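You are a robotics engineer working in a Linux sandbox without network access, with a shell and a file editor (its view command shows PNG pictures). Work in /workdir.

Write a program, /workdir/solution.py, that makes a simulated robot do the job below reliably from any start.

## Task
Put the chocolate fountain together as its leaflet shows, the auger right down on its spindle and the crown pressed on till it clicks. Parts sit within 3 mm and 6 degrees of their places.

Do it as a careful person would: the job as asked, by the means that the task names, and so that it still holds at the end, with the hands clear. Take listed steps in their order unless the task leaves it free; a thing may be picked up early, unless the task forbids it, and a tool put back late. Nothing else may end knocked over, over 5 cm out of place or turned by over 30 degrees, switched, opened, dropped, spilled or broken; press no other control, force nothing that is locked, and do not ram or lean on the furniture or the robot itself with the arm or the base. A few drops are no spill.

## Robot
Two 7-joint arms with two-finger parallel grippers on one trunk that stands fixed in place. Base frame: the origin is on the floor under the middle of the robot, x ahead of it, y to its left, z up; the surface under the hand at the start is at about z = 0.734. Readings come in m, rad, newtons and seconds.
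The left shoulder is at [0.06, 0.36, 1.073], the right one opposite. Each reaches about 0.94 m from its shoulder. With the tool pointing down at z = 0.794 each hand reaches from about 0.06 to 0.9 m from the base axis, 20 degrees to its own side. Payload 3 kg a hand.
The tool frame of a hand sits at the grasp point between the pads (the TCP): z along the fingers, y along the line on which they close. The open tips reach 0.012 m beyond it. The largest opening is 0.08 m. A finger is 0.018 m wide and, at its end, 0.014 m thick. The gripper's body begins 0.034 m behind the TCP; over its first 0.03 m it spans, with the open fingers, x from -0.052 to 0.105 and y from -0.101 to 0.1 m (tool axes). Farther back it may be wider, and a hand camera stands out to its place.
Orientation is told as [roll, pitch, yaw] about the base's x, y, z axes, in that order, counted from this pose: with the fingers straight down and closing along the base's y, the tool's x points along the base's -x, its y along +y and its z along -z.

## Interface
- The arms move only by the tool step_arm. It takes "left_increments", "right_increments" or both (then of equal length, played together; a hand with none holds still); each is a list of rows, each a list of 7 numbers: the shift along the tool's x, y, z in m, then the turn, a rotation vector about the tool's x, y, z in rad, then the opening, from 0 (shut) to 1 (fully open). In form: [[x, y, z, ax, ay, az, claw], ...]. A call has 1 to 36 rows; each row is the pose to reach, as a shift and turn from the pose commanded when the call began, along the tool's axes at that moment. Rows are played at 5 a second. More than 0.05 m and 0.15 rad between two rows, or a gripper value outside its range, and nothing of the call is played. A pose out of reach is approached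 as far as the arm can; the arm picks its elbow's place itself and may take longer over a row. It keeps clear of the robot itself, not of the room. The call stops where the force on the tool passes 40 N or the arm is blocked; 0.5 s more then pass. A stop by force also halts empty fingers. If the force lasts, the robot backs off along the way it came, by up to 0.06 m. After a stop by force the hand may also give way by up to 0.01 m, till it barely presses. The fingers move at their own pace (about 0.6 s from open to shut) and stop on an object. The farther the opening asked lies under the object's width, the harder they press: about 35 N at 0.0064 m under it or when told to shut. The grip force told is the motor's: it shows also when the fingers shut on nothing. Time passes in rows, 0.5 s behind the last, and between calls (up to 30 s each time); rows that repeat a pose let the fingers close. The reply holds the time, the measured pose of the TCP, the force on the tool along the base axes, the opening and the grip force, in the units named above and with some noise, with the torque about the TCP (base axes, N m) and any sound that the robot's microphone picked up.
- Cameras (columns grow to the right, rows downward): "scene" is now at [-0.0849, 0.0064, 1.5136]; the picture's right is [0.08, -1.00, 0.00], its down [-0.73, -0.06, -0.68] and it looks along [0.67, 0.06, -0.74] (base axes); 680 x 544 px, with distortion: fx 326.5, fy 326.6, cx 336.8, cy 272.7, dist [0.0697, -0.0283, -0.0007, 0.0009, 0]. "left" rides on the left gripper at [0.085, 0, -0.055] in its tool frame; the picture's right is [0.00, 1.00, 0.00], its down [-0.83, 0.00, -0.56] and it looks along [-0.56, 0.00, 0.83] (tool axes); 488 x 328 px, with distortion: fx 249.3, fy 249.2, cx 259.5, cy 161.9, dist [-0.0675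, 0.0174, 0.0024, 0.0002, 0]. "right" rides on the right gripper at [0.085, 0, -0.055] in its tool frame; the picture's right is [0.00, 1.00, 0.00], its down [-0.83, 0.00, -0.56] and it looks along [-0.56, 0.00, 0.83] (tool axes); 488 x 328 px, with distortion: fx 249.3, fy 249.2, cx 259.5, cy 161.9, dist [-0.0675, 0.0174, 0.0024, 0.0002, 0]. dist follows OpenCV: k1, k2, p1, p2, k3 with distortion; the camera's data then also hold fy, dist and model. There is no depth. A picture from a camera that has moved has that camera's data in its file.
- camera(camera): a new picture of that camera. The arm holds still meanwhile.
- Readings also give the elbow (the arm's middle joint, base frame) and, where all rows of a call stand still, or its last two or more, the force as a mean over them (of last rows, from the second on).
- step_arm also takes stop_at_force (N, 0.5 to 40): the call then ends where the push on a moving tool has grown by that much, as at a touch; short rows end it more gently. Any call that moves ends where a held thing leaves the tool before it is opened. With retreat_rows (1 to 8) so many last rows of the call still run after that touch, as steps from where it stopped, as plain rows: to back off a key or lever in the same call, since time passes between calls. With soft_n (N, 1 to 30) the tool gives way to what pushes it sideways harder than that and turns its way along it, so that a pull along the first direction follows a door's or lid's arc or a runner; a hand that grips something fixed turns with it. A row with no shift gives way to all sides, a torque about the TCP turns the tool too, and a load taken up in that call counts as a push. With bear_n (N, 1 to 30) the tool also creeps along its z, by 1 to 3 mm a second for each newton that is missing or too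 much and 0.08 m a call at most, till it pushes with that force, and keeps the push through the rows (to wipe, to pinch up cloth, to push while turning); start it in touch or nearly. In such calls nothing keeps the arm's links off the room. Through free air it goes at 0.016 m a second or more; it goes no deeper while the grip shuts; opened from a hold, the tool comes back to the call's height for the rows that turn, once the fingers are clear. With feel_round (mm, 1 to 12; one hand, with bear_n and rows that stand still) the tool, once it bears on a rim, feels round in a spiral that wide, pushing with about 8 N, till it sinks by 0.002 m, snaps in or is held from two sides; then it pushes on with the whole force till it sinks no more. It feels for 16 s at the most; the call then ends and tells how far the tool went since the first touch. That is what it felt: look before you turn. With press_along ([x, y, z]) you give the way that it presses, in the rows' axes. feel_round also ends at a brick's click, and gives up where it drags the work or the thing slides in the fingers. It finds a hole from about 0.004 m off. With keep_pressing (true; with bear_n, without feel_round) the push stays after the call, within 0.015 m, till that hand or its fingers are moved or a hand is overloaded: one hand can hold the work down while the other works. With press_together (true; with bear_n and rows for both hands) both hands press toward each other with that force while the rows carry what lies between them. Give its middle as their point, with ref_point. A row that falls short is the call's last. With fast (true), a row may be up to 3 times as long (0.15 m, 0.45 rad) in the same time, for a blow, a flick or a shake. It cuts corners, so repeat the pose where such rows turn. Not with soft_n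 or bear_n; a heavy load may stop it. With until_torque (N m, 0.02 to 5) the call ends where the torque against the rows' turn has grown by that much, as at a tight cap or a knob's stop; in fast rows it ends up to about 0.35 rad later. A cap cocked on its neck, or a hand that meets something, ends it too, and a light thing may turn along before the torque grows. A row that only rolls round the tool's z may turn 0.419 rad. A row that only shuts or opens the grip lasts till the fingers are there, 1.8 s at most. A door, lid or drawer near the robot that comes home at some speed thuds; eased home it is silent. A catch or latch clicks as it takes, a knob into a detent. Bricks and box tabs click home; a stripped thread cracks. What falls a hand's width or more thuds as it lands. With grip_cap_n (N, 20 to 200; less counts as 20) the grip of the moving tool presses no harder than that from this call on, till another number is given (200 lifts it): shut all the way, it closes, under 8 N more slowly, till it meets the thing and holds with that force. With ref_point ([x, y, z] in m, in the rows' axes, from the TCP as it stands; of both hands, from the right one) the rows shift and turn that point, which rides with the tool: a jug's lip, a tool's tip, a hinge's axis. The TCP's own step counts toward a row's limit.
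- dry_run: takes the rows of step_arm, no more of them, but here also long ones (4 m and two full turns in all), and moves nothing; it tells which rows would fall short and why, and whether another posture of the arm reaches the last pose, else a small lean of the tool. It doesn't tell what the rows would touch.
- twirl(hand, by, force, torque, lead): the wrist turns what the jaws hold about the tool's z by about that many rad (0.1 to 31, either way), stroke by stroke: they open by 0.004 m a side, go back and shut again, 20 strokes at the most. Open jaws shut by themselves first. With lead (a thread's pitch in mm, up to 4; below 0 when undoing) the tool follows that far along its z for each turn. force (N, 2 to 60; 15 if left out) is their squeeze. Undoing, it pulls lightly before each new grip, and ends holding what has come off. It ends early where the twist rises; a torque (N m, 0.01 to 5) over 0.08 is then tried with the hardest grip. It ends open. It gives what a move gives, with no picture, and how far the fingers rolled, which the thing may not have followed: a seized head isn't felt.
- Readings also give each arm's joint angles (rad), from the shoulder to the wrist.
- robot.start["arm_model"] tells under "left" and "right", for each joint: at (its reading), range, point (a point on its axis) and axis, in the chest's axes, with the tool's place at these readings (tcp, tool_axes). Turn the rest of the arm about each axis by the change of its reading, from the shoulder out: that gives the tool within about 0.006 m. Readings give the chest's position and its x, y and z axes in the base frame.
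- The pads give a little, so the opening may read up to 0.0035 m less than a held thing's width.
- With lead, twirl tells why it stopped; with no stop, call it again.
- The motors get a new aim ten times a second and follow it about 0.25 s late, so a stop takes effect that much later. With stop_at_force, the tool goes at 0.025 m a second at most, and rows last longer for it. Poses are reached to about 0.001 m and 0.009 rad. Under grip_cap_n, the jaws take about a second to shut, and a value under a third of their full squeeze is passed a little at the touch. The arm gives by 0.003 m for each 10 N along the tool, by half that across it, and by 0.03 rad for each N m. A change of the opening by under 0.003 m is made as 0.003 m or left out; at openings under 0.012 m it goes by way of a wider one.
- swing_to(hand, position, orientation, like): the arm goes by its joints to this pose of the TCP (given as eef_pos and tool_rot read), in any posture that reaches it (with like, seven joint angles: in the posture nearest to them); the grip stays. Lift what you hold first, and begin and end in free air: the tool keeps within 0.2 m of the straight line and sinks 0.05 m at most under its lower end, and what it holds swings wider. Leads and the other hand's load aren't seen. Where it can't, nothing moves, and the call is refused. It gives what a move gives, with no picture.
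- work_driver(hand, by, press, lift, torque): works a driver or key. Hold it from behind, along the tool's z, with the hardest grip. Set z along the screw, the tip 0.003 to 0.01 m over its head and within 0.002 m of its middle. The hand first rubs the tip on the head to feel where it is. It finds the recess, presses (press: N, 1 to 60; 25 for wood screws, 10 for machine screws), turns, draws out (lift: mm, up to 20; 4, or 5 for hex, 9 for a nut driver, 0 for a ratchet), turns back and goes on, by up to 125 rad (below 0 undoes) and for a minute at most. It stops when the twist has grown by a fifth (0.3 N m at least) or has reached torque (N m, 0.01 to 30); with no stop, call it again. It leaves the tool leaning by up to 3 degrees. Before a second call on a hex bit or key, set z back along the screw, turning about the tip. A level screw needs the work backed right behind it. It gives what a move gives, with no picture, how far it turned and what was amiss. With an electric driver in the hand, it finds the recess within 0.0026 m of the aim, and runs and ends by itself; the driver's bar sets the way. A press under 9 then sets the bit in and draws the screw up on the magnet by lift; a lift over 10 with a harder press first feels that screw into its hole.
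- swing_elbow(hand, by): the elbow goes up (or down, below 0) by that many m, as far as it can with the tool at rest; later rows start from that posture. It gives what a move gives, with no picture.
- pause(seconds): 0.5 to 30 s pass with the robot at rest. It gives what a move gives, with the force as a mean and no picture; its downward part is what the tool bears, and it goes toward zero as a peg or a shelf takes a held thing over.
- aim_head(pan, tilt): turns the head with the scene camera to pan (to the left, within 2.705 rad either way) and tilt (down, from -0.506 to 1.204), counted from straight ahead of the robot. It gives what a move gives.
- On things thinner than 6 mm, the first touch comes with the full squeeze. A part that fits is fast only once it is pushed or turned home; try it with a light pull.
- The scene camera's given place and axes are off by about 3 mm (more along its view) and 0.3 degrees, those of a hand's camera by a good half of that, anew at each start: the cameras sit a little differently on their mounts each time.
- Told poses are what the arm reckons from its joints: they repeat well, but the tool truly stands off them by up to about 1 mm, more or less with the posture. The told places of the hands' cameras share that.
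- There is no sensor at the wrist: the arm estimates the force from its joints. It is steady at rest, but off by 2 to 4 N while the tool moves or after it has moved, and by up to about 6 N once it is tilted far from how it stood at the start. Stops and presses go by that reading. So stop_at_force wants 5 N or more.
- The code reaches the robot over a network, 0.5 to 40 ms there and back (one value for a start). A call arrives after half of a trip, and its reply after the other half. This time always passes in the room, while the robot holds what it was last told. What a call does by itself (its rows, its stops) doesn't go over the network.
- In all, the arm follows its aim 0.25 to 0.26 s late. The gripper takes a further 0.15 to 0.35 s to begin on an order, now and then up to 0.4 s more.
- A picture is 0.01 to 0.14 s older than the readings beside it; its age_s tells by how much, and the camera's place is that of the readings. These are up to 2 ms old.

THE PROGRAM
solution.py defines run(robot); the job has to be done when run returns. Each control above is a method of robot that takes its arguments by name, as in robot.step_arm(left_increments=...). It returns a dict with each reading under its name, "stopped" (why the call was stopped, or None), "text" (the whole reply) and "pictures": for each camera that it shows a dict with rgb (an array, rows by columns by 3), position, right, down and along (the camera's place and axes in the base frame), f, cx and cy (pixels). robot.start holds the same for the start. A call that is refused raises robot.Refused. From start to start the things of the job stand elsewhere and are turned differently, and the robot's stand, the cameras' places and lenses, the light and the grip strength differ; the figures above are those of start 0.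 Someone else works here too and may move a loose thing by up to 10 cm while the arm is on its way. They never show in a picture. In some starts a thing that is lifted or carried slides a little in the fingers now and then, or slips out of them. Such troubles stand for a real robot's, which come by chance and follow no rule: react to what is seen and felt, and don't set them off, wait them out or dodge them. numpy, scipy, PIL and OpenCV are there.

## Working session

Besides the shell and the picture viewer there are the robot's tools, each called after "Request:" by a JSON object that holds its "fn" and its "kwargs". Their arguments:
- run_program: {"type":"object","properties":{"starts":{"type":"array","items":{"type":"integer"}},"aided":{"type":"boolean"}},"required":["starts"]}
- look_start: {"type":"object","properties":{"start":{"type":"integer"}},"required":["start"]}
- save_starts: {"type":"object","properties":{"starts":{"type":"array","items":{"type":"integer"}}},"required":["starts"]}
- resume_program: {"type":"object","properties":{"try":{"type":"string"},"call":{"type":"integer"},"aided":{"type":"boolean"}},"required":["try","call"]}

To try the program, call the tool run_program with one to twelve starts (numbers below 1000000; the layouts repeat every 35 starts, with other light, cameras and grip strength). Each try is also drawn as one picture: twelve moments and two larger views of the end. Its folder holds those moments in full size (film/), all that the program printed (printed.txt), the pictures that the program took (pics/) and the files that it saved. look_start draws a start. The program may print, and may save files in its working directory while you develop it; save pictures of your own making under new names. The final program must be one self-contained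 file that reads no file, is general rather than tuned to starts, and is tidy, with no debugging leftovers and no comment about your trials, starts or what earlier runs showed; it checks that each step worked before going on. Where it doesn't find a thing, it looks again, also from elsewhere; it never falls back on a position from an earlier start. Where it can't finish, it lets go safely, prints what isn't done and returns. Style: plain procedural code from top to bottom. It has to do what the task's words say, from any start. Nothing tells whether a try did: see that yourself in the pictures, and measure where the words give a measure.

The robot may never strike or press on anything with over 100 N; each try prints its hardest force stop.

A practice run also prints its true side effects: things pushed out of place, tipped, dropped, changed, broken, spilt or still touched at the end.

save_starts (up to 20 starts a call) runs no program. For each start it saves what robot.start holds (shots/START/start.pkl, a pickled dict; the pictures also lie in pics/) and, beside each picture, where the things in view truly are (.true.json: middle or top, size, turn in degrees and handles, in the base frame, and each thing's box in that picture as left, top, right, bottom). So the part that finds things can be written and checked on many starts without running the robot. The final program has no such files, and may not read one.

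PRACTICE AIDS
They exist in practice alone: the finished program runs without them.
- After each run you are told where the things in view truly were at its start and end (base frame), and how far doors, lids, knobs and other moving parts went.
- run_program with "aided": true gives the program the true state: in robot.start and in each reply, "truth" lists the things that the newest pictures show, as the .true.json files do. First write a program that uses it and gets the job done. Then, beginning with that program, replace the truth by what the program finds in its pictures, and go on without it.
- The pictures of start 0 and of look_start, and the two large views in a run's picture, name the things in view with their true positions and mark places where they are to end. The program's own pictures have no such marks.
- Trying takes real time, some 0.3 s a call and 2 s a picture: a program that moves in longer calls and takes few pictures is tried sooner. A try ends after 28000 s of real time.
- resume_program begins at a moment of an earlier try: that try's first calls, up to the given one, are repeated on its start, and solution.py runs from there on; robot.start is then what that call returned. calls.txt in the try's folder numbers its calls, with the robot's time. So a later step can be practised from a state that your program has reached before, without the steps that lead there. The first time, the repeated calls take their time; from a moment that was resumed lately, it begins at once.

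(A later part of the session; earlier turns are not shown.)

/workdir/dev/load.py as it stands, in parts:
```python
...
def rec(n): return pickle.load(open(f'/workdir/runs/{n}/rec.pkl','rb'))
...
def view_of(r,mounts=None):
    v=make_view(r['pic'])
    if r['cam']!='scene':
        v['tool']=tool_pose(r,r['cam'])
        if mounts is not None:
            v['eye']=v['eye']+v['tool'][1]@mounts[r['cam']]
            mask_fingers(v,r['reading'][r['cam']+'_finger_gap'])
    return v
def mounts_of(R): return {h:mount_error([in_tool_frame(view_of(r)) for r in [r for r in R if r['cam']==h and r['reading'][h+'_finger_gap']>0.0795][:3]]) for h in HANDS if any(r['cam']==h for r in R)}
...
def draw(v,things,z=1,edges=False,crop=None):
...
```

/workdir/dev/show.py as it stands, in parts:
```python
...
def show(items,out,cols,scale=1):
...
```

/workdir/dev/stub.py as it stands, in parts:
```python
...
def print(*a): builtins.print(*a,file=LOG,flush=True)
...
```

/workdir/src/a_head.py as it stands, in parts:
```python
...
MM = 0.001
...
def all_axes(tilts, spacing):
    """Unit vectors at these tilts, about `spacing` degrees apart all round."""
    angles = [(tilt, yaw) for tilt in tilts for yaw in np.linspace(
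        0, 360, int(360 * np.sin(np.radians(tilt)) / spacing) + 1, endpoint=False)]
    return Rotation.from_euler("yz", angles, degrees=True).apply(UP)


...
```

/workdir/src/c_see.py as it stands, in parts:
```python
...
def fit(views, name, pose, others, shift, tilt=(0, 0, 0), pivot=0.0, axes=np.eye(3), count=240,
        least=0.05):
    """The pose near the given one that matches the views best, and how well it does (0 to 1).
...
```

```bash
cd /workdir && cat src/e_task.py; for f in wrap trace cfg drop tip load; do echo "#### $f"; cat dev/$f.py; done; cat dev/dr.sh
```

```text
# ---------------------------------------------------------------- handling a part

def holds(w, hand):
    return abs(w["reading"][hand + "_finger_gap"] - w["held gap"]) < 4.5 * MM


def held_pose(w, hand):
    position, frame = tool_pose(w, hand)
    return position + frame @ w["held"][0], frame @ w["held"][1]


def held_height(w, hand):
    """The height of the held part's foot over the table, in mm."""
    return (held_pose(w, hand)[0][2] - w["table"]) / MM


def jaw_axes(w, hand):
    """Rows: the level directions across and along the line on which the jaws close, and up."""
    along = unit(tool_pose(w, hand)[1][:, 1] * [1, 1, 0])
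    return np.array([np.cross(along, UP), along, UP])


def correct_table(w, name):
    """Takes the table's height from a part that stands on it and was seen from close by."""
    change = w["things"][name][0][2] - w["table"]
    if name != "auger" and is_upright(w["things"][name]) and abs(change) < 5 * MM:
        w["table"] += change
        for other, pose in w["things"].items():
            w["things"][other] = (pose[0] + change * UP * (other != name), pose[1])


def reach_for(robot, w, name, plan):
    """Brings the open fingers round the part, checking on the way that it is still there."""
    hand, half = plan["hand"], half_height(name)
    place, frame = grip_pose(w, w["things"][name], *plan["hold"])
    high = at_height(place, w["table"] + TRAVEL_HEIGHT)
    if not (make_room_for(robot, w, hand) and swing(robot, w, hand, high, frame, plan["joints"])
            and move_to(robot, w, hand, place + 0.06 * UP)):
        w["failed postures"].append(plan["joints"])
        return False
    views, tilt = [], [4 * (abs(w["things"][name][1][2]) < 0.95)] * 3
    for shift in ((7, 7, 5), (3, 3, 3)):
        views.append(look(robot, w, hand))
        pose, match = fit(views[-1:], name, w["things"][name], w["things"], shift, tilt, half)
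        if match < SEEN_CLOSE:
            return False
        w["things"][name] = fit(views, name, pose, w["things"], (2, 2, 2), tilt, half)[0]
        place, frame = grip_pose(w, w["things"][name], *plan["hold"])
        here = tool_pose(w, hand)[0]
        w["opening"][hand] = w["open gap"] / FULL_GAP
        move_to(robot, w, hand, at_height(place, here[2]), frame if any(tilt) else None)
        if not feel_along(robot, w, hand, place - tool_pose(w, hand)[0], 5 * MM, 8):
            w["failed postures"].append(plan["joints"])
            return False
    return True


def take(robot, w, name, plan):
    """Grips the part as planned and notes how it sits in the hand. True if it is held."""
    hand, (grip, _, lean) = plan["hand"], plan["hold"]
    w["open gap"] = open_gap(grip)
    if not reach_for(robot, w, name, plan):
        return False
    correct_table(w, name)
    (position, frame), (foot, axis) = tool_pose(w, hand), w["things"][name]
    w["held"] = ((foot - position) @ frame * [1, 0, 1], unit(axis @ frame * [1, 0, 1]))
    w["held at"], w["held gap"] = grip_height(grip, lean), grip[1] * MM
    set_gap(robot, w, hand, 0)
    return holds(w, hand)


def let_go(robot, w, hand, name):
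    """Opens the fingers and draws them up from the part."""
    if w["opening"][hand] == 0:
        w["things"][name] = held_pose(w, hand)
        set_gap(robot, w, hand, w["open gap"])
    move_to(robot, w, hand, tool_pose(w, hand)[0] + 0.05 * UP, step=0.015)
    set_gap(robot, w, hand, FULL_GAP)


def look_at_held(robot, w, hand, name):
    """Measures how the part sits in the fingers, where it may have slid. Gives the view."""
    view = look(robot, w, hand)
    before, pivot, axes = held_pose(w, hand), w["held at"], jaw_axes(w, hand)
    pose, best = fit([view], name, before, w["things"], (1.5, 1, 0), (0.5, 1, 0), pivot, axes)
    for shift, tilt, enough in (((6, 1, 16), 8, 1), ((12, 1, 30), 35, SEEN_CLOSE)):
        if best < enough:
            slid, match = fit([view], name, before, w["things"], shift, (0.5, tilt, 0), pivot,
                              axes, 640)
            if match > best + 0.04:
                pose, best = slid, match
    position, frame = view["tool"]
    w["held"] = ((pose[0] - position) @ frame, pose[1] @ frame)
    w["things"][name] = pose
    return view


def sits_well(w, hand, name):
    """Whether the part is held about upright and about where it was gripped."""
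    slid = w["held"][0] + w["held at"] * w["held"][1] - PAD * UP
    upright = held_pose(w, hand)[1][2] > np.cos(np.radians(12))
    return holds(w, hand) and upright and np.linalg.norm(slid) < 17 * MM


def hold_at(robot, w, hand, foot):
    """Moves the held part's foot to a place nearby, and rights the part if it leans."""
    frame, axis = tool_pose(w, hand)[1], held_pose(w, hand)[1]
    if axis[2] < np.cos(np.radians(1.5)):
        frame = righting(axis) @ frame
    return move_to(robot, w, hand, foot - frame @ w["held"][0], frame, 0.01)


def lift_to(robot, w, hand, height):
    """Raises the held part straight up till its foot is at least this high (mm)."""
    missing = (height - held_height(w, hand)) * MM
    return missing < 2 * MM or move_to(robot, w, hand, tool_pose(w, hand)[0] + missing * UP, step=0.016)


def lower_to(robot, w, hand, height, step):
    """Lowers the held part till its foot is at this height (mm). False if it met something."""
    drop = (held_height(w, hand) - height) * MM
    return drop < 0.5 * MM or feel_along(robot, w, hand, -drop * UP, step * MM)


def set_down(robot, w, hand, name, place, frame):
    """Sets the held part down at a place; a tall part is righted when it is nearly there."""
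    def resting():
        skin = frame @ w["held"][0] + surface_points(name, frame @ w["held"][1])
        return place - at_height(PAD * frame[:, 2], skin[:, 2].min())

    clearance = 0.045 if name == "auger" else 0.012
    if not carry(robot, w, hand, name, resting() + (clearance + 0.015) * UP, frame):
        place = at_height(place, w["table"])
    elif name in TALL and held_pose(w, hand)[1][2] > 0.7:
        for _ in range(2):
            if holds(w, hand):
                look_at_held(robot, w, hand, name)
                hold_at(robot, w, hand, place + clearance * UP)
    for short, step in ((6 * MM, 5 * MM), (-2 * MM, 2 * MM)):
        here, frame = tool_pose(w, hand)
        drop = max(here[2] - resting()[2] - short, MM)
        if not (holds(w, hand) and feel_along(robot, w, hand, -drop * UP, step)):
            return


def set_aside(robot, w, name):
    """Moves a part that has fallen over or is hard to get at. False if there is no way to."""
    plan = plan_standing_up(w, name)
    if plan is None and name in TALL and abs(w["things"][name][1][2]) < 0.9:
        plan = plan_laying_free(w, name)
    if plan:
        if take(robot, w, name, plan):
            set_down(robot, w, plan["hand"], name, plan["place"], plan["put"])
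        let_go(robot, w, plan["hand"], name)
    return plan is not None


def bring_within_reach(robot, w, name):
    """Sets a part aside early if the tower would later bar the way to it."""
    for _ in range(3):
        if name not in w["things"] or plan_fitting(when_due(w, name), name):
            return
        if not (set_aside(robot, w, name) and locate(robot, w, name)):
            return


# ---------------------------------------------------------------- putting a part on

def see_tower(w, view, name):
    """Measures what the held part goes on to in the same view. False if it isn't there."""
    target = goes_on(name)
    others = {other: pose for other, pose in w["things"].items() if other != target}
    shape = "column's neck" if "tier" in name else target
    pose, match = fit([view], shape, w["things"][target], others, (4, 4, 0))
    if match > 0.2:
        w["things"][target] = pose
    return match > 0.2


def line_up(robot, w, hand, name, nudge):
    """Holds the part upright and just over its place, by sight. True if it is there."""
    look_at_held(robot, w, hand, name)
    hover = FITS[name]["hover"]
    place = at_height(w["things"][goes_on(name)][0], w["table"] + hover * MM)
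    if not (sits_well(w, hand, name) and lift_to(robot, w, hand, hover)
            and hold_at(robot, w, hand, place)):
        return False
    w["things"][name] = held_pose(w, hand)
    view = look(robot, w, hand) if name == "auger" else look_at_held(robot, w, hand, name)
    if not see_tower(w, view, name):
        return False
    shift = (w["things"][goes_on(name)][0] - held_pose(w, hand)[0]) * [1, 1, 0]
    shift += np.multiply(nudge, MM) @ jaw_axes(w, hand)[:2]
    return move_to(robot, w, hand, tool_pose(w, hand)[0] + shift) and holds(w, hand)


def slide_on(robot, w, hand, name):
    """Lowers the part, slowly where it meets a rim and its seat. True if it got past the rim."""
    entry, seat = FITS[name]["entry"], FITS[name]["seat"]
    last_stretch = seat + (13 if name == "auger" else 5)
    for height, step in ((entry + 4, 5), (entry - 5, 2), (last_stretch, 5), (seat - 2, 2)):
        if not lower_to(robot, w, hand, height, step):
            break
    if name == "column" and holds(w, hand):
        look_at_held(robot, w, hand, name)
    return holds(w, hand) and held_height(w, hand) < last_stretch + 1


def turn_till_it_drops(robot, w, hand):
    """Turns the auger by a sixth of a turn and back, bearing lightly, till it is on its spindle."""
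    position, frame = tool_pose(w, hand)
    frames = turn(np.outer(np.arange(-4, 5) * 0.3, UP)) @ frame
    awkward = solve_arm(w, hand, position + PAD * (frame - frames)[:, :, 2], frames,
                        np.tile(w["reading"][hand + "_joint angles"], (9, 1)))[1]
    first = np.argmin([awkward[k:k + 5].sum() + 0.01 * abs(k - 2) for k in range(5)])
    for way in [-1] * (4 - first) + [1] * 4 + [-1] * 4:
        if held_height(w, hand) < FITS["auger"]["seat"] + 2 or not holds(w, hand):
            break
        play(robot, w, hand, np.zeros((8, 3)), np.outer(np.arange(1, 9) / 8 * 0.3 * way, UP), bear_n=4,
             press_along=(-UP @ tool_pose(w, hand)[1]).tolist(), ref_point=[0, 0, PAD])


def put_on(robot, w, name, plan):
    """Brings the held part to its seat; where that fails, back to where it was taken."""
    hand, frame, over = plan["hand"], plan["put"], FITS[name]["over"]
    origin = w["things"][name][0], tool_pose(w, hand)[1]
    inward = w["chest"] + w["arms"][hand]["point"][0] - w["things"]["base"][0]
    beside = np.copysign(0.035, inward @ frame[:, 1]) * frame[:, 1] * (name == "auger")
    lifted = name not in TALL or lift_to(robot, w, hand, over)
    for nudge in NUDGES:
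        place = w["things"]["base"][0] + over * MM * UP + beside - frame @ w["held"][0]
        if not (lifted and carry(robot, w, hand, name, place, frame)
                and line_up(robot, w, hand, name, nudge)):
            break
        if slide_on(robot, w, hand, name):
            if name == "auger":
                turn_till_it_drops(robot, w, hand)
            return True
        lifted = holds(w, hand) and lift_to(robot, w, hand, over)
        frame = tool_pose(w, hand)[1]
    if holds(w, hand):
        w["failed postures"].append(np.array(w["reading"][hand + "_joint angles"]))
        set_down(robot, w, hand, name, *origin)
    return False


def is_on(w, name):
    foot = w["things"][name][0]
    return on_tower(w, foot) and abs(foot[2] - seat_of(w, name)[2]) < 4 * MM


def seen_on(robot, w, hand, name):
    """Whether the hand that has just let go sees the part down on its seat."""
    view = look(robot, w, hand)
    w["things"][name], match = fit_on_tower(w, [view], name)
    return match > SEEN_CLOSE and is_on(w, name)


def assemble(robot, w, name):
    """Gets a part on to the fountain, finding it anew whenever something goes amiss."""
    w["failed postures"] = []
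    if name not in w["things"] and not locate(robot, w, name):
        return False
    for _ in range(ATTEMPTS):
        plan = plan_fitting(w, name)
        if plan:
            placed = take(robot, w, name, plan) and put_on(robot, w, name, plan)
            let_go(robot, w, plan["hand"], name)
            if placed and seen_on(robot, w, plan["hand"], name):
                return True
        else:
            set_aside(robot, w, name)
        if not locate(robot, w, name):
            return False
        if is_on(w, name):
            return True
    return False


def press_crown(robot, w):
    """Presses on the crown's rim with both fingertips. True once it has clicked."""
    plan = plan_fitting(w, "crown")
    if "snap" in w["heard"] or plan is None:
        return "snap" in w["heard"]
    hand, frame = plan["hand"], grip_pose(w, w["things"]["crown"], *plan["hold"])[1]
    place = w["things"]["crown"][0] + 27 * MM * UP - 12 * MM * frame[:, 2]
    high = at_height(place, w["table"] + TRAVEL_HEIGHT)
    if make_room_for(robot, w, hand) and swing(robot, w, hand, high, frame, plan["joints"]):
        set_gap(robot, w, hand, 44 * MM)
        for force in (28, 38):
            if "snap" not in w["heard"] and move_to(robot, w, hand, place, step=0.015):
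                feel_along(robot, w, hand, -24 * MM * UP, 1 * MM, force)
        let_go(robot, w, hand, "crown")
    return "snap" in w["heard"]


def run(robot):
    start = robot.start
    w = {"reading": start, "heard": "", "opening": dict.fromkeys(HANDS, 1.0),
         "arms": start["arm_model"], "chest": np.array(start["chest position"]),
         "pad views": {hand: [] for hand in HANDS}, "mount": dict.fromkeys(HANDS, np.zeros(3)),
         "table": TABLE_GUESS, "things": {}, "leaflet": None, "failed postures": [], "done": [],
         "held": None, "held at": 0.0, "held gap": np.inf, "open gap": FULL_GAP}
    if survey(robot, w):
        for name in ORDER[1:]:
            bring_within_reach(robot, w, name)
        for name in ORDER:
            if not assemble(robot, w, name):
                break
            w["done"].append(name)
    missing = [name for name in ORDER if name not in w["done"]]
    clicked = not missing and press_crown(robot, w)
    for hand in HANDS:
        park(robot, w, hand)
    if missing:
        print("Not done: these parts are not on the fountain:", ", ".join(missing))
    elif not clicked:
        print("Not done: the crown is on, but it has not clicked.")
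    else:
        print("The fountain is put together.")
#### wrap


# ---- development only
import pickle, sys as _sys, traceback as _tb, zlib
TN={'base':'fountain base','stand':'auger stand','column':'fountain column','auger':'fountain auger','large tier':'large fountain tier','small tier':'small fountain tier','crown':'fountain crown','leaflet':'fountain leaflet'}
np.set_printoptions(precision=1,suppress=True,linewidth=200)
_LOG=open('log.txt','w'); _REC=[]; _T={}
def log(*a): print(*a,file=_LOG,flush=True)
class Spy:
    def __init__(s,robot):
        s.r=robot; s.start=robot.start; s.Refused=robot.Refused; s.reading=robot.start; s.upd(robot.start)
    def upd(s,r):
        T={t['name']:t for t in r.get('truth',[])}
        _T.update({n:T[t] for n,t in TN.items() if t in T}); s.fresh=[n for n in TN if TN[n] in T]
    def __getattr__(s,k):
        def call(**kw):
            st=[f for f in _tb.extract_stack()[:-1] if f.name not in('run','wrapped','<listcomp>','play','follow','look')]
            try: r=getattr(s.r,k)(**kw)
            except s.Refused as e: log('    REFUSED',k,st[-1].name,str(e)[:200]); raise
            if k=='camera':
                s.upd(r); c=kw['camera']; _T['fresh']=s.fresh
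                _REC.append(dict(tag=st[-1].name,name=_T.get('part'),cam=c,pic=r['pictures'][c],reading={a:b for a,b in s.reading.items() if a not in('pictures','truth','arm_model','text')},T=dict(_T),fresh=s.fresh))
                log(f'   pic {len(_REC)-1} {c} {st[-1].name}')
            elif 'time' in r:
                s.reading=r
                if r['stopped'] or r.get('heard'): log('    STOP',st[-2].name,st[-1].name,str(r['stopped'])[:60],r.get('heard',''),r['left_force'],r['right_force'])
            return r
        return call
def _trace(n,fmt):
    f=globals()[n]
    def wrapped(*a,**k):
        r=f(*a,**k); o=fmt(r,*a,**k)
        if o: log(o)
        return r
    globals()[n]=wrapped
def _err(name,pose):
    t=_T.get(name); c=pose[0]+pose[1]*BULK[name][-1][2]*MM/2; tilt=np.degrees(np.arccos(np.clip(pose[1][2],-1,1)))
    return f"tilt {tilt:.1f} "+(f"err {(c-t['centre'])/MM} true tilt {t['tilt']}{'' if name in _T['fresh'] else ' (stale)'}" if t else f"at {c/MM}")
_run=run
def run(robot):
    try: _run(Spy(robot))
    except Exception: log(_tb.format_exc()); raise
    finally: pickle.dump(_REC,open('rec.pkl','wb'))
#### trace
def _caller(): return [f.name for f in _tb.extract_stack() if f.name not in('wrapped','<lambda>','_caller','_ff','_pf','<genexpr>','best_of','<listcomp>')][-1]
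def _ff(r,views,name,pose,others,shift,*a,**k):
    c=_caller()
    if c in('search','anchored','fit_on_tower'): return
    return f"    fit {c} {name} {shift} m {r[1]:.2f} d {(r[0][0]-pose[0])/MM} "+_err('column' if 'neck' in name else name,r[0])
_trace('fit',_ff)
_trace('search',lambda r,w,v,n,rests,*a,**k:f"    search {n} x{len(rests)} m {r[1]:.2f} "+_err(n,r[0]))
_trace('fit_on_tower',lambda r,w,v,n:f"    on_tower {n} m {r[1]:.2f} h {(r[0][0][2]-w['table'])/MM:.1f} "+_err(n,r[0]))
def _pf(r,w,n):
    _T['part']=n
    if r and _caller()=='bring_within_reach' or _caller().startswith('plan_'): return
    return f"PLAN {_caller()} {n} "+(f"{r['hand']} grip {r['hold'][0][0]} lean {np.degrees(r['hold'][2]):.0f} cost {r['cost']:.1f} {r['joints']}" if r else 'NONE')+f" t {w['reading']['time']}"
_trace('plan_fitting',_pf); _trace('plan_standing_up',_pf); _trace('plan_laying_free',_pf)
for _n in('reach_for','take','put_on','locate','set_aside','assemble'): _trace(_n,lambda r,robot,w,n,*a,_n=_n:f"  {'' if r and _n not in('locate','set_aside') else '!'}{_n} {n} {r}"+(f" gap {w['reading'][a[0]['hand']+'_finger_gap']} table err {(w['table']-_T['base']['foot_top_z'][0])/MM if 'base' in _T else 0:.1f}" if _n=='take' else ''))
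for _n in('carry','line_up','slide_on','seen_on'): _trace(_n,lambda r,robot,w,h,n,*a,_n=_n:f"  {'' if r else '!'}{_n} {n} {r} h {held_height(w,h):.1f} F {w['reading'][h+'_force']} gap {w['reading'][h+'_finger_gap']}")
_trace('turn_till_it_drops',lambda r,robot,w,h:f"  turned h {held_height(w,h):.1f}")
_trace('swing',lambda r,*a:None if r else '  !swing '+_caller())
_trace('press_crown',lambda r,robot,w:f"  {'' if r else '!'}press {r} t {w['reading']['time']}")
def _ft(r,w,v,n,mid,rad):
    t=_T.get(n)
    if t: return f"!  find {n} m {r[1]:.2f} "+_err(n,r[0])+f" r {np.linalg.norm(np.subtract(t['centre'],_T['base']['centre'])[:2])/MM:.0f} z {(t['centre'][2]-w['table'])/MM:.0f}"
_trace('find',_ft)
#### cfg
SEED=0; PARTS=TALL
#### drop
# induced drop of one part somewhere along its first carry
_follow=follow; _D={}
def follow(robot,w,hand,shifts,spins,step=0.03):
    if not _D:
        g=np.random.default_rng(zlib.crc32(repr(robot.start['left_eef_pos']).encode())+SEED); _D.update(part=PARTS[g.integers(len(PARTS))],f=g.uniform(*RANGE),n=0)
    if _tb.extract_stack()[-2].name=='carry' and _T.get('part')==_D['part'] and not _D['n']:
        _D['n']=1; way=np.vstack([np.zeros(6),np.hstack([shifts,spins])]); L=np.r_[0,np.cumsum(np.linalg.norm(np.diff(way[:,:3],axis=0),axis=1)+1e-7)]
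        at=np.arange(0.02,L[-1]*_D['f']+.02,0.02); rows=np.column_stack([np.interp(at,L,c) for c in way.T]); F=tool_pose(w,hand)[1]
        o=np.where(np.arange(len(rows))>=len(rows)-2,(w['held gap']+.006)/.08,0)
        note(w,robot.step_arm(**{hand+'_increments':np.column_stack([rows[:,:3]@F,rows[:,3:]@F,o]).tolist()})); w['held gap']=np.inf
        log(f"!DROP {_D['part']} h {held_height(w,hand):.0f} r {np.linalg.norm((tool_pose(w,hand)[0]-w['things']['base'][0])[:2])/MM:.0f}")
        return False
    return _follow(robot,w,hand,shifts,spins,step)
_assemble=assemble
def assemble(robot,w,name):
    if _D.get('n'): return False
    return _assemble(robot,w,name)
#### tip
# on the first grip, the part is turned over near the table and dropped; the parts before it are skipped
_D={}; _put_on=put_on; _survey=survey
def put_on(robot,w,name,plan):
    if name!=_D['part'] or _D.get('n'): return _put_on(robot,w,name,plan)
    _D['n']=1; h=plan['hand']; g=_D['g']; p,F=tool_pose(w,h)
    lift_to(robot,w,h,60 if name in TALL else 110); p,F=tool_pose(w,h); to=unit((w['things']['base'][0]-p)*[1,1,0])
    if name=='auger': move_to(robot,w,h,p+.05*to); p=p+.05*to
    ang=g.choice([-.5,.5]) if name in TALL else -np.sign(plan['hold'][2] or 1)*1.5
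    move_to(robot,w,h,p,turn(-F[:,1]*ang)@F); set_gap(robot,w,h,.08); w['held gap']=np.inf; log('!DROP',name); return False
def survey(robot,w):
    g=np.random.default_rng(zlib.crc32(repr(robot.start['left_eef_pos']).encode())+SEED); _D.update(g=g,part=PARTS[g.integers(len(PARTS))])
    return _survey(robot,w)
_assemble=assemble
def assemble(robot,w,name): return not _D.get('n') and _assemble(robot,w,name)
#### load
import sys,pickle,json,glob,time
sys.path.insert(0,'/workdir/dev')
from show import show
ZOOM=2
for f in sorted(glob.glob('/workdir/src/*.py')): exec(compile(open(f).read(),f,'exec'))
def start(s): return pickle.load(open(f'/workdir/shots/{s}/start.pkl','rb'))
def rec(n): return pickle.load(open(f'/workdir/runs/{n}/rec.pkl','rb'))
np.set_printoptions(precision=2,suppress=True,linewidth=170)
import os
def view_of(r,mounts=None):
    v=make_view(r['pic'])
    if r['cam']!='scene':
        v['tool']=tool_pose(r,r['cam'])
        if mounts is not None:
            v['eye']=v['eye']+v['tool'][1]@mounts[r['cam']]
            mask_fingers(v,r['reading'][r['cam']+'_finger_gap'])
    return v
def mounts_of(R): return {h:mount_error([in_tool_frame(view_of(r)) for r in [r for r in R if r['cam']==h and r['reading'][h+'_finger_gap']>0.0795][:3]]) for h in HANDS if any(r['cam']==h for r in R)}
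def truth(r,n):
    t=r['T'][n]; return (np.array(t['centre'])-UP*t['size'][2]/2,UP)
def draw(v,things,z=1,edges=False,crop=None):
    im=np.clip(v['rgb'],0,255) if not edges else (np.clip(np.linalg.norm(v['edges'],axis=2),0,1)*255)[...,None].repeat(3,2)
    im=(im*np.where(v['free'][...,None]>0,1,[.8,.8,1])).astype(np.uint8)
    Q=[];A=[]
    for n,pose in things:
        P,T,W=outline(n,pose,v['eye']); Q+=list(project(v,pose[0]+P)); A+=list((sample(v,layer_for(n),pose[0]+P)*expected_edges(v,pose[0]+P,T,np.ones(len(P)))).sum(1))
    Q=np.array(Q).reshape(-1,2); o=np.zeros(2); size=(int(im.shape[1]*z),int(im.shape[0]*z))
    if crop:
        z=crop/(np.ptp(Q,axis=0).max()*1.1+10); o=(Q.max(0)+Q.min(0))/2-crop/2/z; size=(crop,crop)
    im=cv2.warpAffine(im,np.array([[z,0,-o[0]*z],[0,z,-o[1]*z]]),size,flags=cv2.INTER_CUBIC)
    for q,a in zip(Q,A):
        if np.abs(q).max()<1e4: cv2.circle(im,tuple(((q-o)*z*16).astype(int)),14,(0,255,0) if a>.4 else (255,0,0),-1,cv2.LINE_AA,4)
    return im
for d in runs/$1*; do echo $d; sed -n '/DROP/,$p' $d/log.txt | grep "DROP\|  find\|PLAN set_aside\|Error\|STOP\|assemble .* \(True\|False\)\|!carry\|!swing\|!take" | grep -v "lower_to\|set_down feel" | tr -s ' ' | sed 's/true tilt/tt/;s/stopped in row/row/;s/err \[[-0-9. ]*\] tt/&/;s/\(cost [0-9.]*\).*/\1/;s/! find//' | cut -c1-75 | head -${2:-12}; done
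```

```bash
cd /workdir && grep -v "^   pic\|    fit" runs/015_start26/log.txt | cut -c1-150 | head -70
```

```text
    search base x1 m 0.41 tilt 0.0 err [ 5.9 -6.6 -7.5] true tilt 0
    search base x1 m 0.13 tilt 0.0 err [  8.5   6.7 -31.5] true tilt 0
    search base x1 m 0.14 tilt 0.0 err [  8.2   5.1 -27.5] true tilt 0
    search base x1 m 0.15 tilt 0.0 err [  8.    3.3 -23.5] true tilt 0
    search base x1 m 0.16 tilt 0.0 err [  7.    2.2 -19.5] true tilt 0
    search base x1 m 0.18 tilt 0.0 err [  5.7   1.3 -15.5] true tilt 0
    search base x1 m 0.21 tilt 0.0 err [  4.5   0.3 -11.5] true tilt 0
    search base x1 m 0.24 tilt 0.0 err [ 3.5 -0.3 -7.5] true tilt 0
    search base x1 m 0.34 tilt 0.0 err [ 2.4 -1.  -3.5] true tilt 0
    search base x1 m 0.50 tilt 0.0 err [ 1.5 -2.   0.5] true tilt 0
    search base x1 m 0.40 tilt 0.0 err [ 0.9 -2.1  4.5] true tilt 0
    search base x1 m 0.27 tilt 0.0 err [-0.2 -4.   8.5] true tilt 0
    search base x1 m 0.20 tilt 0.0 err [-0.8 -4.8 12.5] true tilt 0
    search base x1 m 0.16 tilt 0.0 err [-1.7 -6.4 16.5] true tilt 0
    search large tier x1 m 0.49 tilt 0.0 err [ 1.6 -1.9  1. ] true tilt 0
    search small tier x1 m 0.44 tilt 0.0 err [ 1.9 -2.7  1. ] true tilt 0
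    search column x1 m 0.46 tilt 0.0 err [ 1.3 -0.9  1. ] true tilt 0
    search stand x1 m 0.48 tilt 0.0 err [ 2.7 -2.5  0.5] true tilt 0
    search crown x1 m 0.39 tilt 0.0 err [ 2.3 -1.9  1. ] true tilt 0
PLAN assemble column left grip 118 lean 0 cost 0.1 [ 0.1  0.5 -0.   1.4 -0.   1.3 -2. ] t 16.3
  reach_for column True
  take column True gap 0.0314 table err 1.6
    STOP lift_to move_to stopped in row 9 (left hand): the held thing left the tool;  thud [0.8, 0.3, 0.9] [0.6, 0.3, -1.0]
  !put_on column False
    search column x1 m 0.14 tilt 0.0 err [-54.1 133.6  49.6] true tilt 90
    on_tower column m 0.04 h 61.9 tilt 0.0 err [-209.2 -111.4  111.5] true tilt 90
    search column x38 m 0.27 tilt 90.0 err [ -6.1 -11.6   1.6] true tilt 90
    search column x189 m 0.30 tilt 147.6 err [-331.3  -86.9   50.7] true tilt 90
!  find column m 0.24 tilt 90.0 err [ -6.1 -11.6   1.6] true tilt 90 r 238 z 20
    search column x1 m 0.12 tilt 0.0 err [-60.5  45.8  49.6] true tilt 90
    on_tower column m 0.04 h 61.9 tilt 0.0 err [-209.2 -111.4  111.5] true tilt 90
    search column x38 m 0.27 tilt 90.0 err [ -6.2 -11.2   1.6] true tilt 90
    search column x189 m 0.13 tilt 82.8 err [-85.5 -94.7 102.5] true tilt 90
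!  find column m 0.24 tilt 90.0 err [ -6.2 -11.2   1.6] true tilt 90 r 238 z 20
  !locate column True
PLAN assemble column NONE t 76.9
PLAN set_aside column NONE t 76.9
PLAN set_aside column left grip 42 lean -90 cost 0.9 [ 0.   0.8  0.   0.8  0.2  1.4 -2.9] t 76.9
  !reach_for column False
  !take column False gap 0.0798 table err 1.6
  !set_aside column True
    search column x1 m 0.15 tilt 0.0 err [-201.6 -242.5   49.6] true tilt 90
    on_tower column m 0.02 h 79.1 tilt 0.0 err [-209.3 -114.1  128.7] true tilt 90
    search column x38 m 0.31 tilt 90.0 err [0.2 1.9 1.6] true tilt 90
    search column x189 m 0.23 tilt 41.7 err [-254.1 -215.7   74.5] true tilt 90
!  find column m 0.28 tilt 90.0 err [0.2 1.9 1.6] true tilt 90 r 238 z 20
    search column x1 m 0.08 tilt 0.0 err [-49.5 -26.4  49.6] true tilt 90
    on_tower column m 0.02 h 79.1 tilt 0.0 err [-209.3 -114.1  128.7] true tilt 90
    search column x38 m 0.24 tilt 90.0 err [ 2.1 -8.9  1.6] true tilt 90
    search column x189 m 0.00 tilt 0.0 err [ 0.2  1.9 71.6] true tilt 90
!  find column m 0.21 tilt 90.0 err [ 2.1 -8.9  1.6] true tilt 90 r 238 z 20
  !locate column True
PLAN assemble column NONE t 137.5
PLAN set_aside column NONE t 137.5
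PLAN set_aside column left grip 42 lean -90 cost 0.9 [ 0.   0.9  0.   0.7  0.2  1.5 -2.9] t 137.5
  !reach_for column False
  !take column False gap 0.0798 table err 1.6
  !set_aside column True
    search column x1 m 0.15 tilt 0.0 err [-198.9 -242.1   49.6] true tilt 90
    on_tower column m 0.03 h 76.1 tilt 0.0 err [-209.1 -114.3  125.7] true tilt 90
    search column x38 m 0.29 tilt 90.0 err [ 2.3 -8.5  1.6] true tilt 90
    search column x189 m 0.29 tilt 30.4 err [-252.5 -219.6   54.6] true tilt 90
!  find column m 0.26 tilt 90.0 err [ 2.3 -8.5  1.6] true tilt 90 r 238 z 20
    search column x1 m 0.08 tilt 0.0 err [-47.5 -23.6  49.6] true tilt 90
    on_tower column m 0.03 h 76.1 tilt 0.0 err [-209.1 -114.3  125.7] true tilt 90
    search column x38 m 0.23 tilt 90.0 err [ 2.1 -8.7  1.6] true tilt 90
    search column x189 m 0.00 tilt 0.0 err [ 2.3 -8.5 71.6] true tilt 90
!  find column m 0.20 tilt 90.0 err [ 2.1 -8.7  1.6] true tilt 90 r 238 z 20
  !locate column True
PLAN assemble column NONE t 190.3
```

```bash
cd /workdir && sed -n '/DROP/,$p' runs/015_start28/log.txt | cut -c1-170 | head -60; cat dev/an.py; cat dev/q4.py; cat dev/tplan.py
```

```text
!DROP auger
   pic 12 left look_down_at
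   pic 13 right look_down_at
    search auger x1 m 0.18 tilt 0.0 err [  92.  -257.5   73.7] true tilt 90
    search stand x1 m 0.58 tilt 0.0 err [-2.4  0.1  0.2] true tilt 0
    fit find auger (3, 3, 0) m 0.06 d [ 1.4 -0.3  0. ] tilt 0.0 err [-53.   17.8  81.7] true tilt 90
    on_tower auger m 0.09 h 83.0 tilt 0.0 err [179.1  98.5 156.7] true tilt 90
    search auger x37 m 0.33 tilt 90.0 err [-1.8  0.1  0.6] true tilt 90
    search auger x189 m 0.51 tilt 110.9 err [189.2 125.7 215.2] true tilt 90
!  find auger m 0.45 tilt 110.9 err [189.2 125.7 215.2] true tilt 90 r 204 z 11
   pic 14 left look_down_at
    search auger x1 m 0.07 tilt 0.0 err [223.1 116.6  73.7] true tilt 90
    search stand x1 m 0.04 tilt 0.0 err [277.5 139.1   0.2] true tilt 0 (stale)
    fit find auger (3, 3, 0) m 0.05 d [ 1.4 -0.3  0. ] tilt 0.0 err [-53.   17.8  81.7] true tilt 90
    on_tower auger m 0.15 h 82.4 tilt 0.0 err [179.2  98.9 156.1] true tilt 90
    search auger x37 m 0.08 tilt 90.0 err [185.4 168.9   0.6] true tilt 90
    search auger x189 m 0.28 tilt 163.2 err [209.  104.4 167.2] true tilt 90
!  find auger m 0.22 tilt 163.2 err [209.  104.4 167.2] true tilt 90 r 204 z 11
    fit locate auger (4, 4, 0) m 0.32 d [0. 0. 0.] tilt 163.2 err [209.1 104.4 167.2] true tilt 90
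  !locate auger True
PLAN assemble auger NONE t 111.0
PLAN set_aside auger NONE t 111.0
  !set_aside auger False
   pic 15 left look_down_at
   pic 16 left look_down_at
    search auger x1 m 0.16 tilt 0.0 err [382.7  17.8  73.7] true tilt 90
    search stand x1 m 0.46 tilt 0.0 err [-1.5  0.9  0.2] true tilt 0
    fit find auger (3, 3, 0) m 0.03 d [ 2.2 -1.1  0. ] tilt 0.0 err [-51.3  17.8  81.7] true tilt 90
    on_tower auger m 0.10 h 69.7 tilt 0.0 err [180.2  95.8 143.4] true tilt 90
    search auger x37 m 0.35 tilt 90.0 err [-1.9  1.1  0.6] true tilt 90
    search auger x189 m 0.23 tilt 23.7 err [62.2 78.4 76.7] true tilt 90
!  find auger m 0.32 tilt 90.0 err [-1.9  1.1  0.6] true tilt 90 r 204 z 11
   pic 17 left look_down_at
    search auger x1 m 0.09 tilt 0.0 err [21.5 53.8 73.7] true tilt 90
    search stand x1 m 0.53 tilt 0.0 err [-1.7  1.1  0.2] true tilt 0
    fit find auger (3, 3, 0) m 0.02 d [0.9 0.5 0. ] tilt 0.0 err [-52.8  19.6  81.7] true tilt 90
    on_tower auger m 0.10 h 69.7 tilt 0.0 err [180.2  95.8 143.4] true tilt 90
    search auger x37 m 0.35 tilt 90.0 err [-2.   1.4  0.6] true tilt 90
    search auger x189 m 0.17 tilt 23.5 err [60.7 77.5 71.9] true tilt 90
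!  find auger m 0.32 tilt 90.0 err [-2.   1.4  0.6] true tilt 90 r 204 z 11
    fit locate auger (4, 4, 0) m 0.37 d [-0.1  0.4  0. ] tilt 90.0 err [-2.   1.7  0.6] true tilt 90
  !locate auger True
PLAN assemble auger NONE t 143.9
PLAN set_aside auger left grip 156 lean 40 cost 3.6 [ 1.   0.5 -0.1  1.5 -0.7  1.7 -1. ] t 143.9
   pic 18 left reach_for
    fit reach_for auger (7, 7, 5) m 0.52 d [ 0.7 -0.7 -0.8] tilt 89.3 err [-0.9  0.6  0.8] true tilt 90
    fit reach_for auger (2, 2, 2) m 0.52 d [-0.  0. -0.] tilt 89.3 err [-1.   0.6  0.7] true tilt 90
    STOP reach_for feel_along stopped in row 12 (left hand): the force on the tool changed  [-2.3, 3.0, 3.2] [0.9, 1.1, 1.3]
  !reach_for auger False
  !take auger False gap 0.0397 table err 0.7
  !set_aside auger True
   pic 19 left look_down_at
   pic 20 right look_down_at
    search auger x1 m 0.17 tilt 0.0 err [-141.7 -122.9   73.7] true tilt 90
    search stand x1 m 0.61 tilt 0.0 err [-1.5 -0.3  0.2] true tilt 0
    fit find auger (3, 3, 0) m 0.02 d [-0.3 -1.7  0. ] tilt 0.0 err [-53.7  16.   81.7] true tilt 90
    on_tower auger m 0.04 h 83.4 tilt 0.0 err [179.5  94.8 157.1] true tilt 90
    search auger x37 m 0.35 tilt 90.0 err [-1.6  0.1  0.6] true tilt 90
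    search auger x189 m 0.31 tilt 152.3 err [223.4 107.9 127.8] true tilt 90
!  find auger m 0.32 tilt 90.0 err [-1.6  0.1  0.6] true tilt 90 r 204 z 11
import sys,glob,re
# prints only the unusual lines of each log
for f in sorted(glob.glob(f'runs/{sys.argv[1]}*/log.txt'),key=lambda f:int(re.search(r'start(\d+)',f)[1])):
    out=[]; small=None
    for l in open(f):
        l=l.strip(); m=re.search(r' m (-?[\d.]+)',l); m=float(m[1]) if m else None
        e=re.search(r'err \[([^\]]*)\]',l); e=max(abs(float(x)) for x in e[1].split()) if e and 'stale' not in l else 0
        keep=l.startswith('!') or 'REFUSED' in l or 'NONE' in l or 'Error' in l or 'thud' in l
        if l.startswith('STOP'): keep|=not(l.startswith('STOP lower_to feel_along stopped') and 'force' in l or 'snap' in l)
        if l.startswith('fit look_at_held'):
            if '(1.5' in l: small=m; keep|=e>2.5
            else: keep|=m>small+.04 and max(abs(float(x)) for x in re.search(r'd \[([^\]]*)\]',l)[1].split())>2
        elif l.startswith('fit'): keep|=(m<.3 or e>2.5) and 'survey' not in l
        elif l.startswith('search'): keep|=not out and ((m>.26 and e>6 and 'base' not in l) or (m<.28 and 0<e<6))
        if l.startswith(('!take','!put_on','!reach_for')) and out and not out[-1].startswith('!locate'): keep=False
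        if keep: out.append(re.sub(r' +',' ',re.sub(r'(\.\d)\d(?=[ \]]+[-\d\]t ])',r'\1',l) if 0 else l).replace('stopped in row','row').replace('true tilt','tt').replace('tilt 0.0 ','')[:125])
    if out: print(f[5:-8]); print('\n'.join('  '+l for l in out[:int(sys.argv[2]) if len(sys.argv)>2 else 12]))
from tplan import *
def lying(s,n,rng):
    w=world(s); w.update({'failed postures':[],'table places':[f for f,_ in w['things'].values()]}); w=when_due(w,n)
    if w['leaflet']: w['table places'].append(w['leaflet'][0])
    while 1:
        a=rng.uniform(0,6.28); ax=np.array([np.cos(a),np.sin(a),0]); m=w['things'][n][0]*.7+w['things']['base'][0]*.3+rng.normal(size=3)*.07
        f=at_height(m-ax*half_height(n),w['table']+(.022 if n=='column' else .012)); P=f+surface_points(n,ax)
        if min(distance_to(o,p,P).min() for o,p in w['things'].items() if o!=n)>0 and distance_to_leaflet(w,P).min()>0: break
    w['things'][n]=(f,ax); return w
if __name__=='__main__':
  rng=np.random.default_rng(0)
  for n in ('column','auger'):
    res=[]
    for s in range(35):
        w=lying(s,n,rng); f,ax=w['things'][n]; row=[]
        Y,L=(g.ravel() for g in np.meshgrid(np.radians([b+a for a in(-24,-12,0,12,24) for b in (0,180)]),np.radians(np.arange(-150,151,15))))
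        F0=axis_frame(ax)@tool_frame(Y,L); F0=F0[F0[:,2,2]<-.45]
        for hs,sk in (([FITS[n]['grip']],[0]),([12,45,78,110,130] if n=='column' else [10,45,80,110,156],[0]),([12,78,125] if n=='column' else [10,80,156],[-25,25]),([12,78,125] if n=='column' else [10,80,156],[-45,45])):
            F=np.vstack([turn(np.radians(k)*UP)@F0 for k in sk for h in hs]); H=np.concatenate([[h]*len(F0) for k in sk for h in hs])
            T=f+np.outer(H*MM,ax)-PAD*F[:,:,2]; T[:,2]=np.maximum(T[:,2],w['table']+.018)
            row.append(sum(np.isfinite(rate_column_of_poses(w,h,n,T,w['table']+.35,F,[n])[1]).sum() for h in HANDS)>0)
        res.append(row)
    print(n,np.maximum.accumulate(np.array(res),1).mean(0))
from load import *
TN={'base':'fountain base','stand':'auger stand','column':'fountain column','auger':'fountain auger','large tier':'large fountain tier','small tier':'small fountain tier','crown':'fountain crown','leaflet':'fountain leaflet'}
def world(s):
    st=start(s); T={}
    for c in ['scene','left','right']:
        for t in json.load(open(f'shots/{s}/pics/000_{c}.true.json'))['things']: T.setdefault(t['name'],t)
    w=dict(reading=st,arms=st['arm_model'],chest=np.array(st['chest position']),things={},leaflet=None,table=T['fountain base']['foot_top_z'][0],failed=[])
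    for n,tn in TN.items():
        if tn in T:
            t=T[tn]
            if n=='leaflet':
                a=np.radians(t['yaw']+90); b=np.array([np.cos(a),np.sin(a),0]); w['leaflet']=(np.array(t['centre'])-b*0.0965,b)
            else: w['things'][n]=(np.array(t['centre'])-UP*t['size'][2]/2,UP)
    w['things'].setdefault('stand',(at_height(w['things']['auger'][0],w['table']),UP))
    w['T']=T
    return w
if __name__=='__main__':
  for s in range(35):
    w=world(s); o=f'{s:2d} '; t0=time.time()
    for n in ORDER:
        g=w['things']['base'][0]+FITS[n]['seat']*MM*UP
        p=plan_grip(w,n,g)
        if not p or abs(np.degrees(p['lean'])-FITS[n]['lean'])>6 or p['cost']>1: o+=f"{n[:5]}:"+(f"{p['hand'][0]}{np.degrees(p['lean']):4.0f} c{p['cost']:.1f} | " if p else 'NONE | ')
        w['things'][n]=(g,UP)
    if len(o)>4: print(o,'%.1f'%(time.time()-t0),flush=True)
```

```bash
cd /workdir && sed -n '/put_on column False/,$p' runs/015_start26/log.txt | grep "pic\|fit " | head -14; cat dev/show.py; cat > dev/w1.py <<'E'
from load import *
R=rec('015_start26'); M=mounts_of(R)
print(R[6]['T']['column'])
E
python3 dev/w1.py
```

```text
   pic 6 left look_down_at
   pic 7 left look_down_at
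   pic 8 left look_down_at
    fit locate column (4, 4, 0) m 0.27 d [3.4 0.9 0. ] tilt 90.0 err [ -2.8 -10.2   1.6] true tilt 90
   pic 9 left reach_for
    fit reach_for column (7, 7, 5) m 0.23 d [ 7.5 -1.1 -0.3] tilt 92.8 err [ 0.8 -9.8 -2.1] true tilt 90
   pic 10 left look_down_at
   pic 11 left look_down_at
   pic 12 left look_down_at
    fit locate column (4, 4, 0) m 0.30 d [ 0.3 -2.8  0. ] tilt 90.0 err [  2.5 -11.7   1.6] true tilt 90
   pic 13 left reach_for
    fit reach_for column (7, 7, 5) m 0.22 d [-2.6 -2.1 -0.6] tilt 94.3 err [-1.1 -9.2 -4.1] true tilt 90
   pic 14 left look_down_at
   pic 15 left look_down_at
import sys,pickle,numpy as np
from PIL import Image, ImageDraw
def show(items,out,cols,scale=1):
    ims=[]
    for rgb,label,rot in items:
        im=Image.fromarray(np.ascontiguousarray(rgb))
        if rot: im=im.rotate(180)
        im=im.resize((int(im.width*scale),int(im.height*scale)),Image.LANCZOS)
        ImageDraw.Draw(im).text((3,3),label,fill=(255,255,0))
        ims.append(im)
    w=max(i.width for i in ims);h=max(i.height for i in ims)
    M=Image.new('RGB',(w*cols,h*((len(ims)+cols-1)//cols)))
    for k,im in enumerate(ims): M.paste(im,(k%cols*w,k//cols*h))
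    M.save(out)
if __name__=='__main__':
    R=pickle.load(open(f'runs/{sys.argv[1]}/rec.pkl','rb'))
    tags=sys.argv[2].split(',')
    show([(r['pic']['rgb'],f"{i} {r['tag']} {r['name']} {r['cam']}",r['cam']!='scene') for i,r in enumerate(R) if r['tag'] in tags],'/tmp/a.png',int(sys.argv[3]),float(sys.argv[4]))
{'name': 'fountain column', 'centre': [0.866, 0.297, 0.76], 'size': [0.044, 0.044, 0.14], 'yaw': 100.0, 'tilt': 90, 'foot_top_z': [0.73, 0.791]}
```

```bash
cd /workdir && grep -ho "true tilt [0-9]*" runs/*/log.txt | sort | uniq -c; cat > dev/w1.py <<'E'
from load import *
R=rec('015_start26'); M=mounts_of(R)
V={k:view_of(R[k],M) for k in (6,7,8,9,10,13)}
c=np.array(R[6]['T']['column']['centre'])
best=[]
for tilt in (90,94):
  for ax in all_axes([tilt],5):
    p,m=fit(list(V.values()),'column',(c-.07*ax,ax),{},(2,2,1),(0,0,3),.07,count=48); best.append((m,p,tilt))
best.sort(key=lambda b:-b[0])
for m,p,t in best[:6]: print(round(m,2),t,p[1],(p[0]+.07*p[1]-c)/MM)
p=best[0][1]
for k,v in V.items(): 
    q,m=fit([v],'column',p,{},(2,2,0),(0,0,2),.07); print(k,round(m,2),(q[0]-p[0])/MM)
show([(draw(v,[('column',p)],crop=480),str(k),0) for k,v in V.items()],'/tmp/a.png',3)
E
python3 dev/w1.py
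```

```text
   1891 true tilt 0
     66 true tilt 1
     15 true tilt 12
     21 true tilt 126
     21 true tilt 128
     41 true tilt 131
     11 true tilt 144
      6 true tilt 180
      8 true tilt 2
      6 true tilt 21
      3 true tilt 23
      8 true tilt 3
      2 true tilt 4
      3 true tilt 77
      9 true tilt 78
     15 true tilt 85
    797 true tilt 90
0.28 90 [0.98 0.17 0.  ] [0.33 0.27 0.62]
0.25 90 [0.98 0.18 0.  ] [0.4  0.02 0.43]
0.23 90 [0.99 0.17 0.  ] [0.44 0.01 0.13]
0.2 94 [ 0.98  0.19 -0.07] [-0.91  0.34  0.04]
0.2 94 [ 0.98  0.2  -0.07] [-0.68 -0.07  0.16]
0.18 94 [ 0.99  0.15 -0.07] [-0.36  0.07  0.84]
6 0.33 [-0.12  0.3   0.  ]
7 0.38 [ 0.72 -2.29  0.  ]
8 0.46 [ 2.18 -0.4   0.  ]
9 0.47 [-0.31 -0.31  0.  ]
10 0.47 [0.68 1.66 0.  ]
13 0.51 [-0.08 -0.33  0.  ]
```

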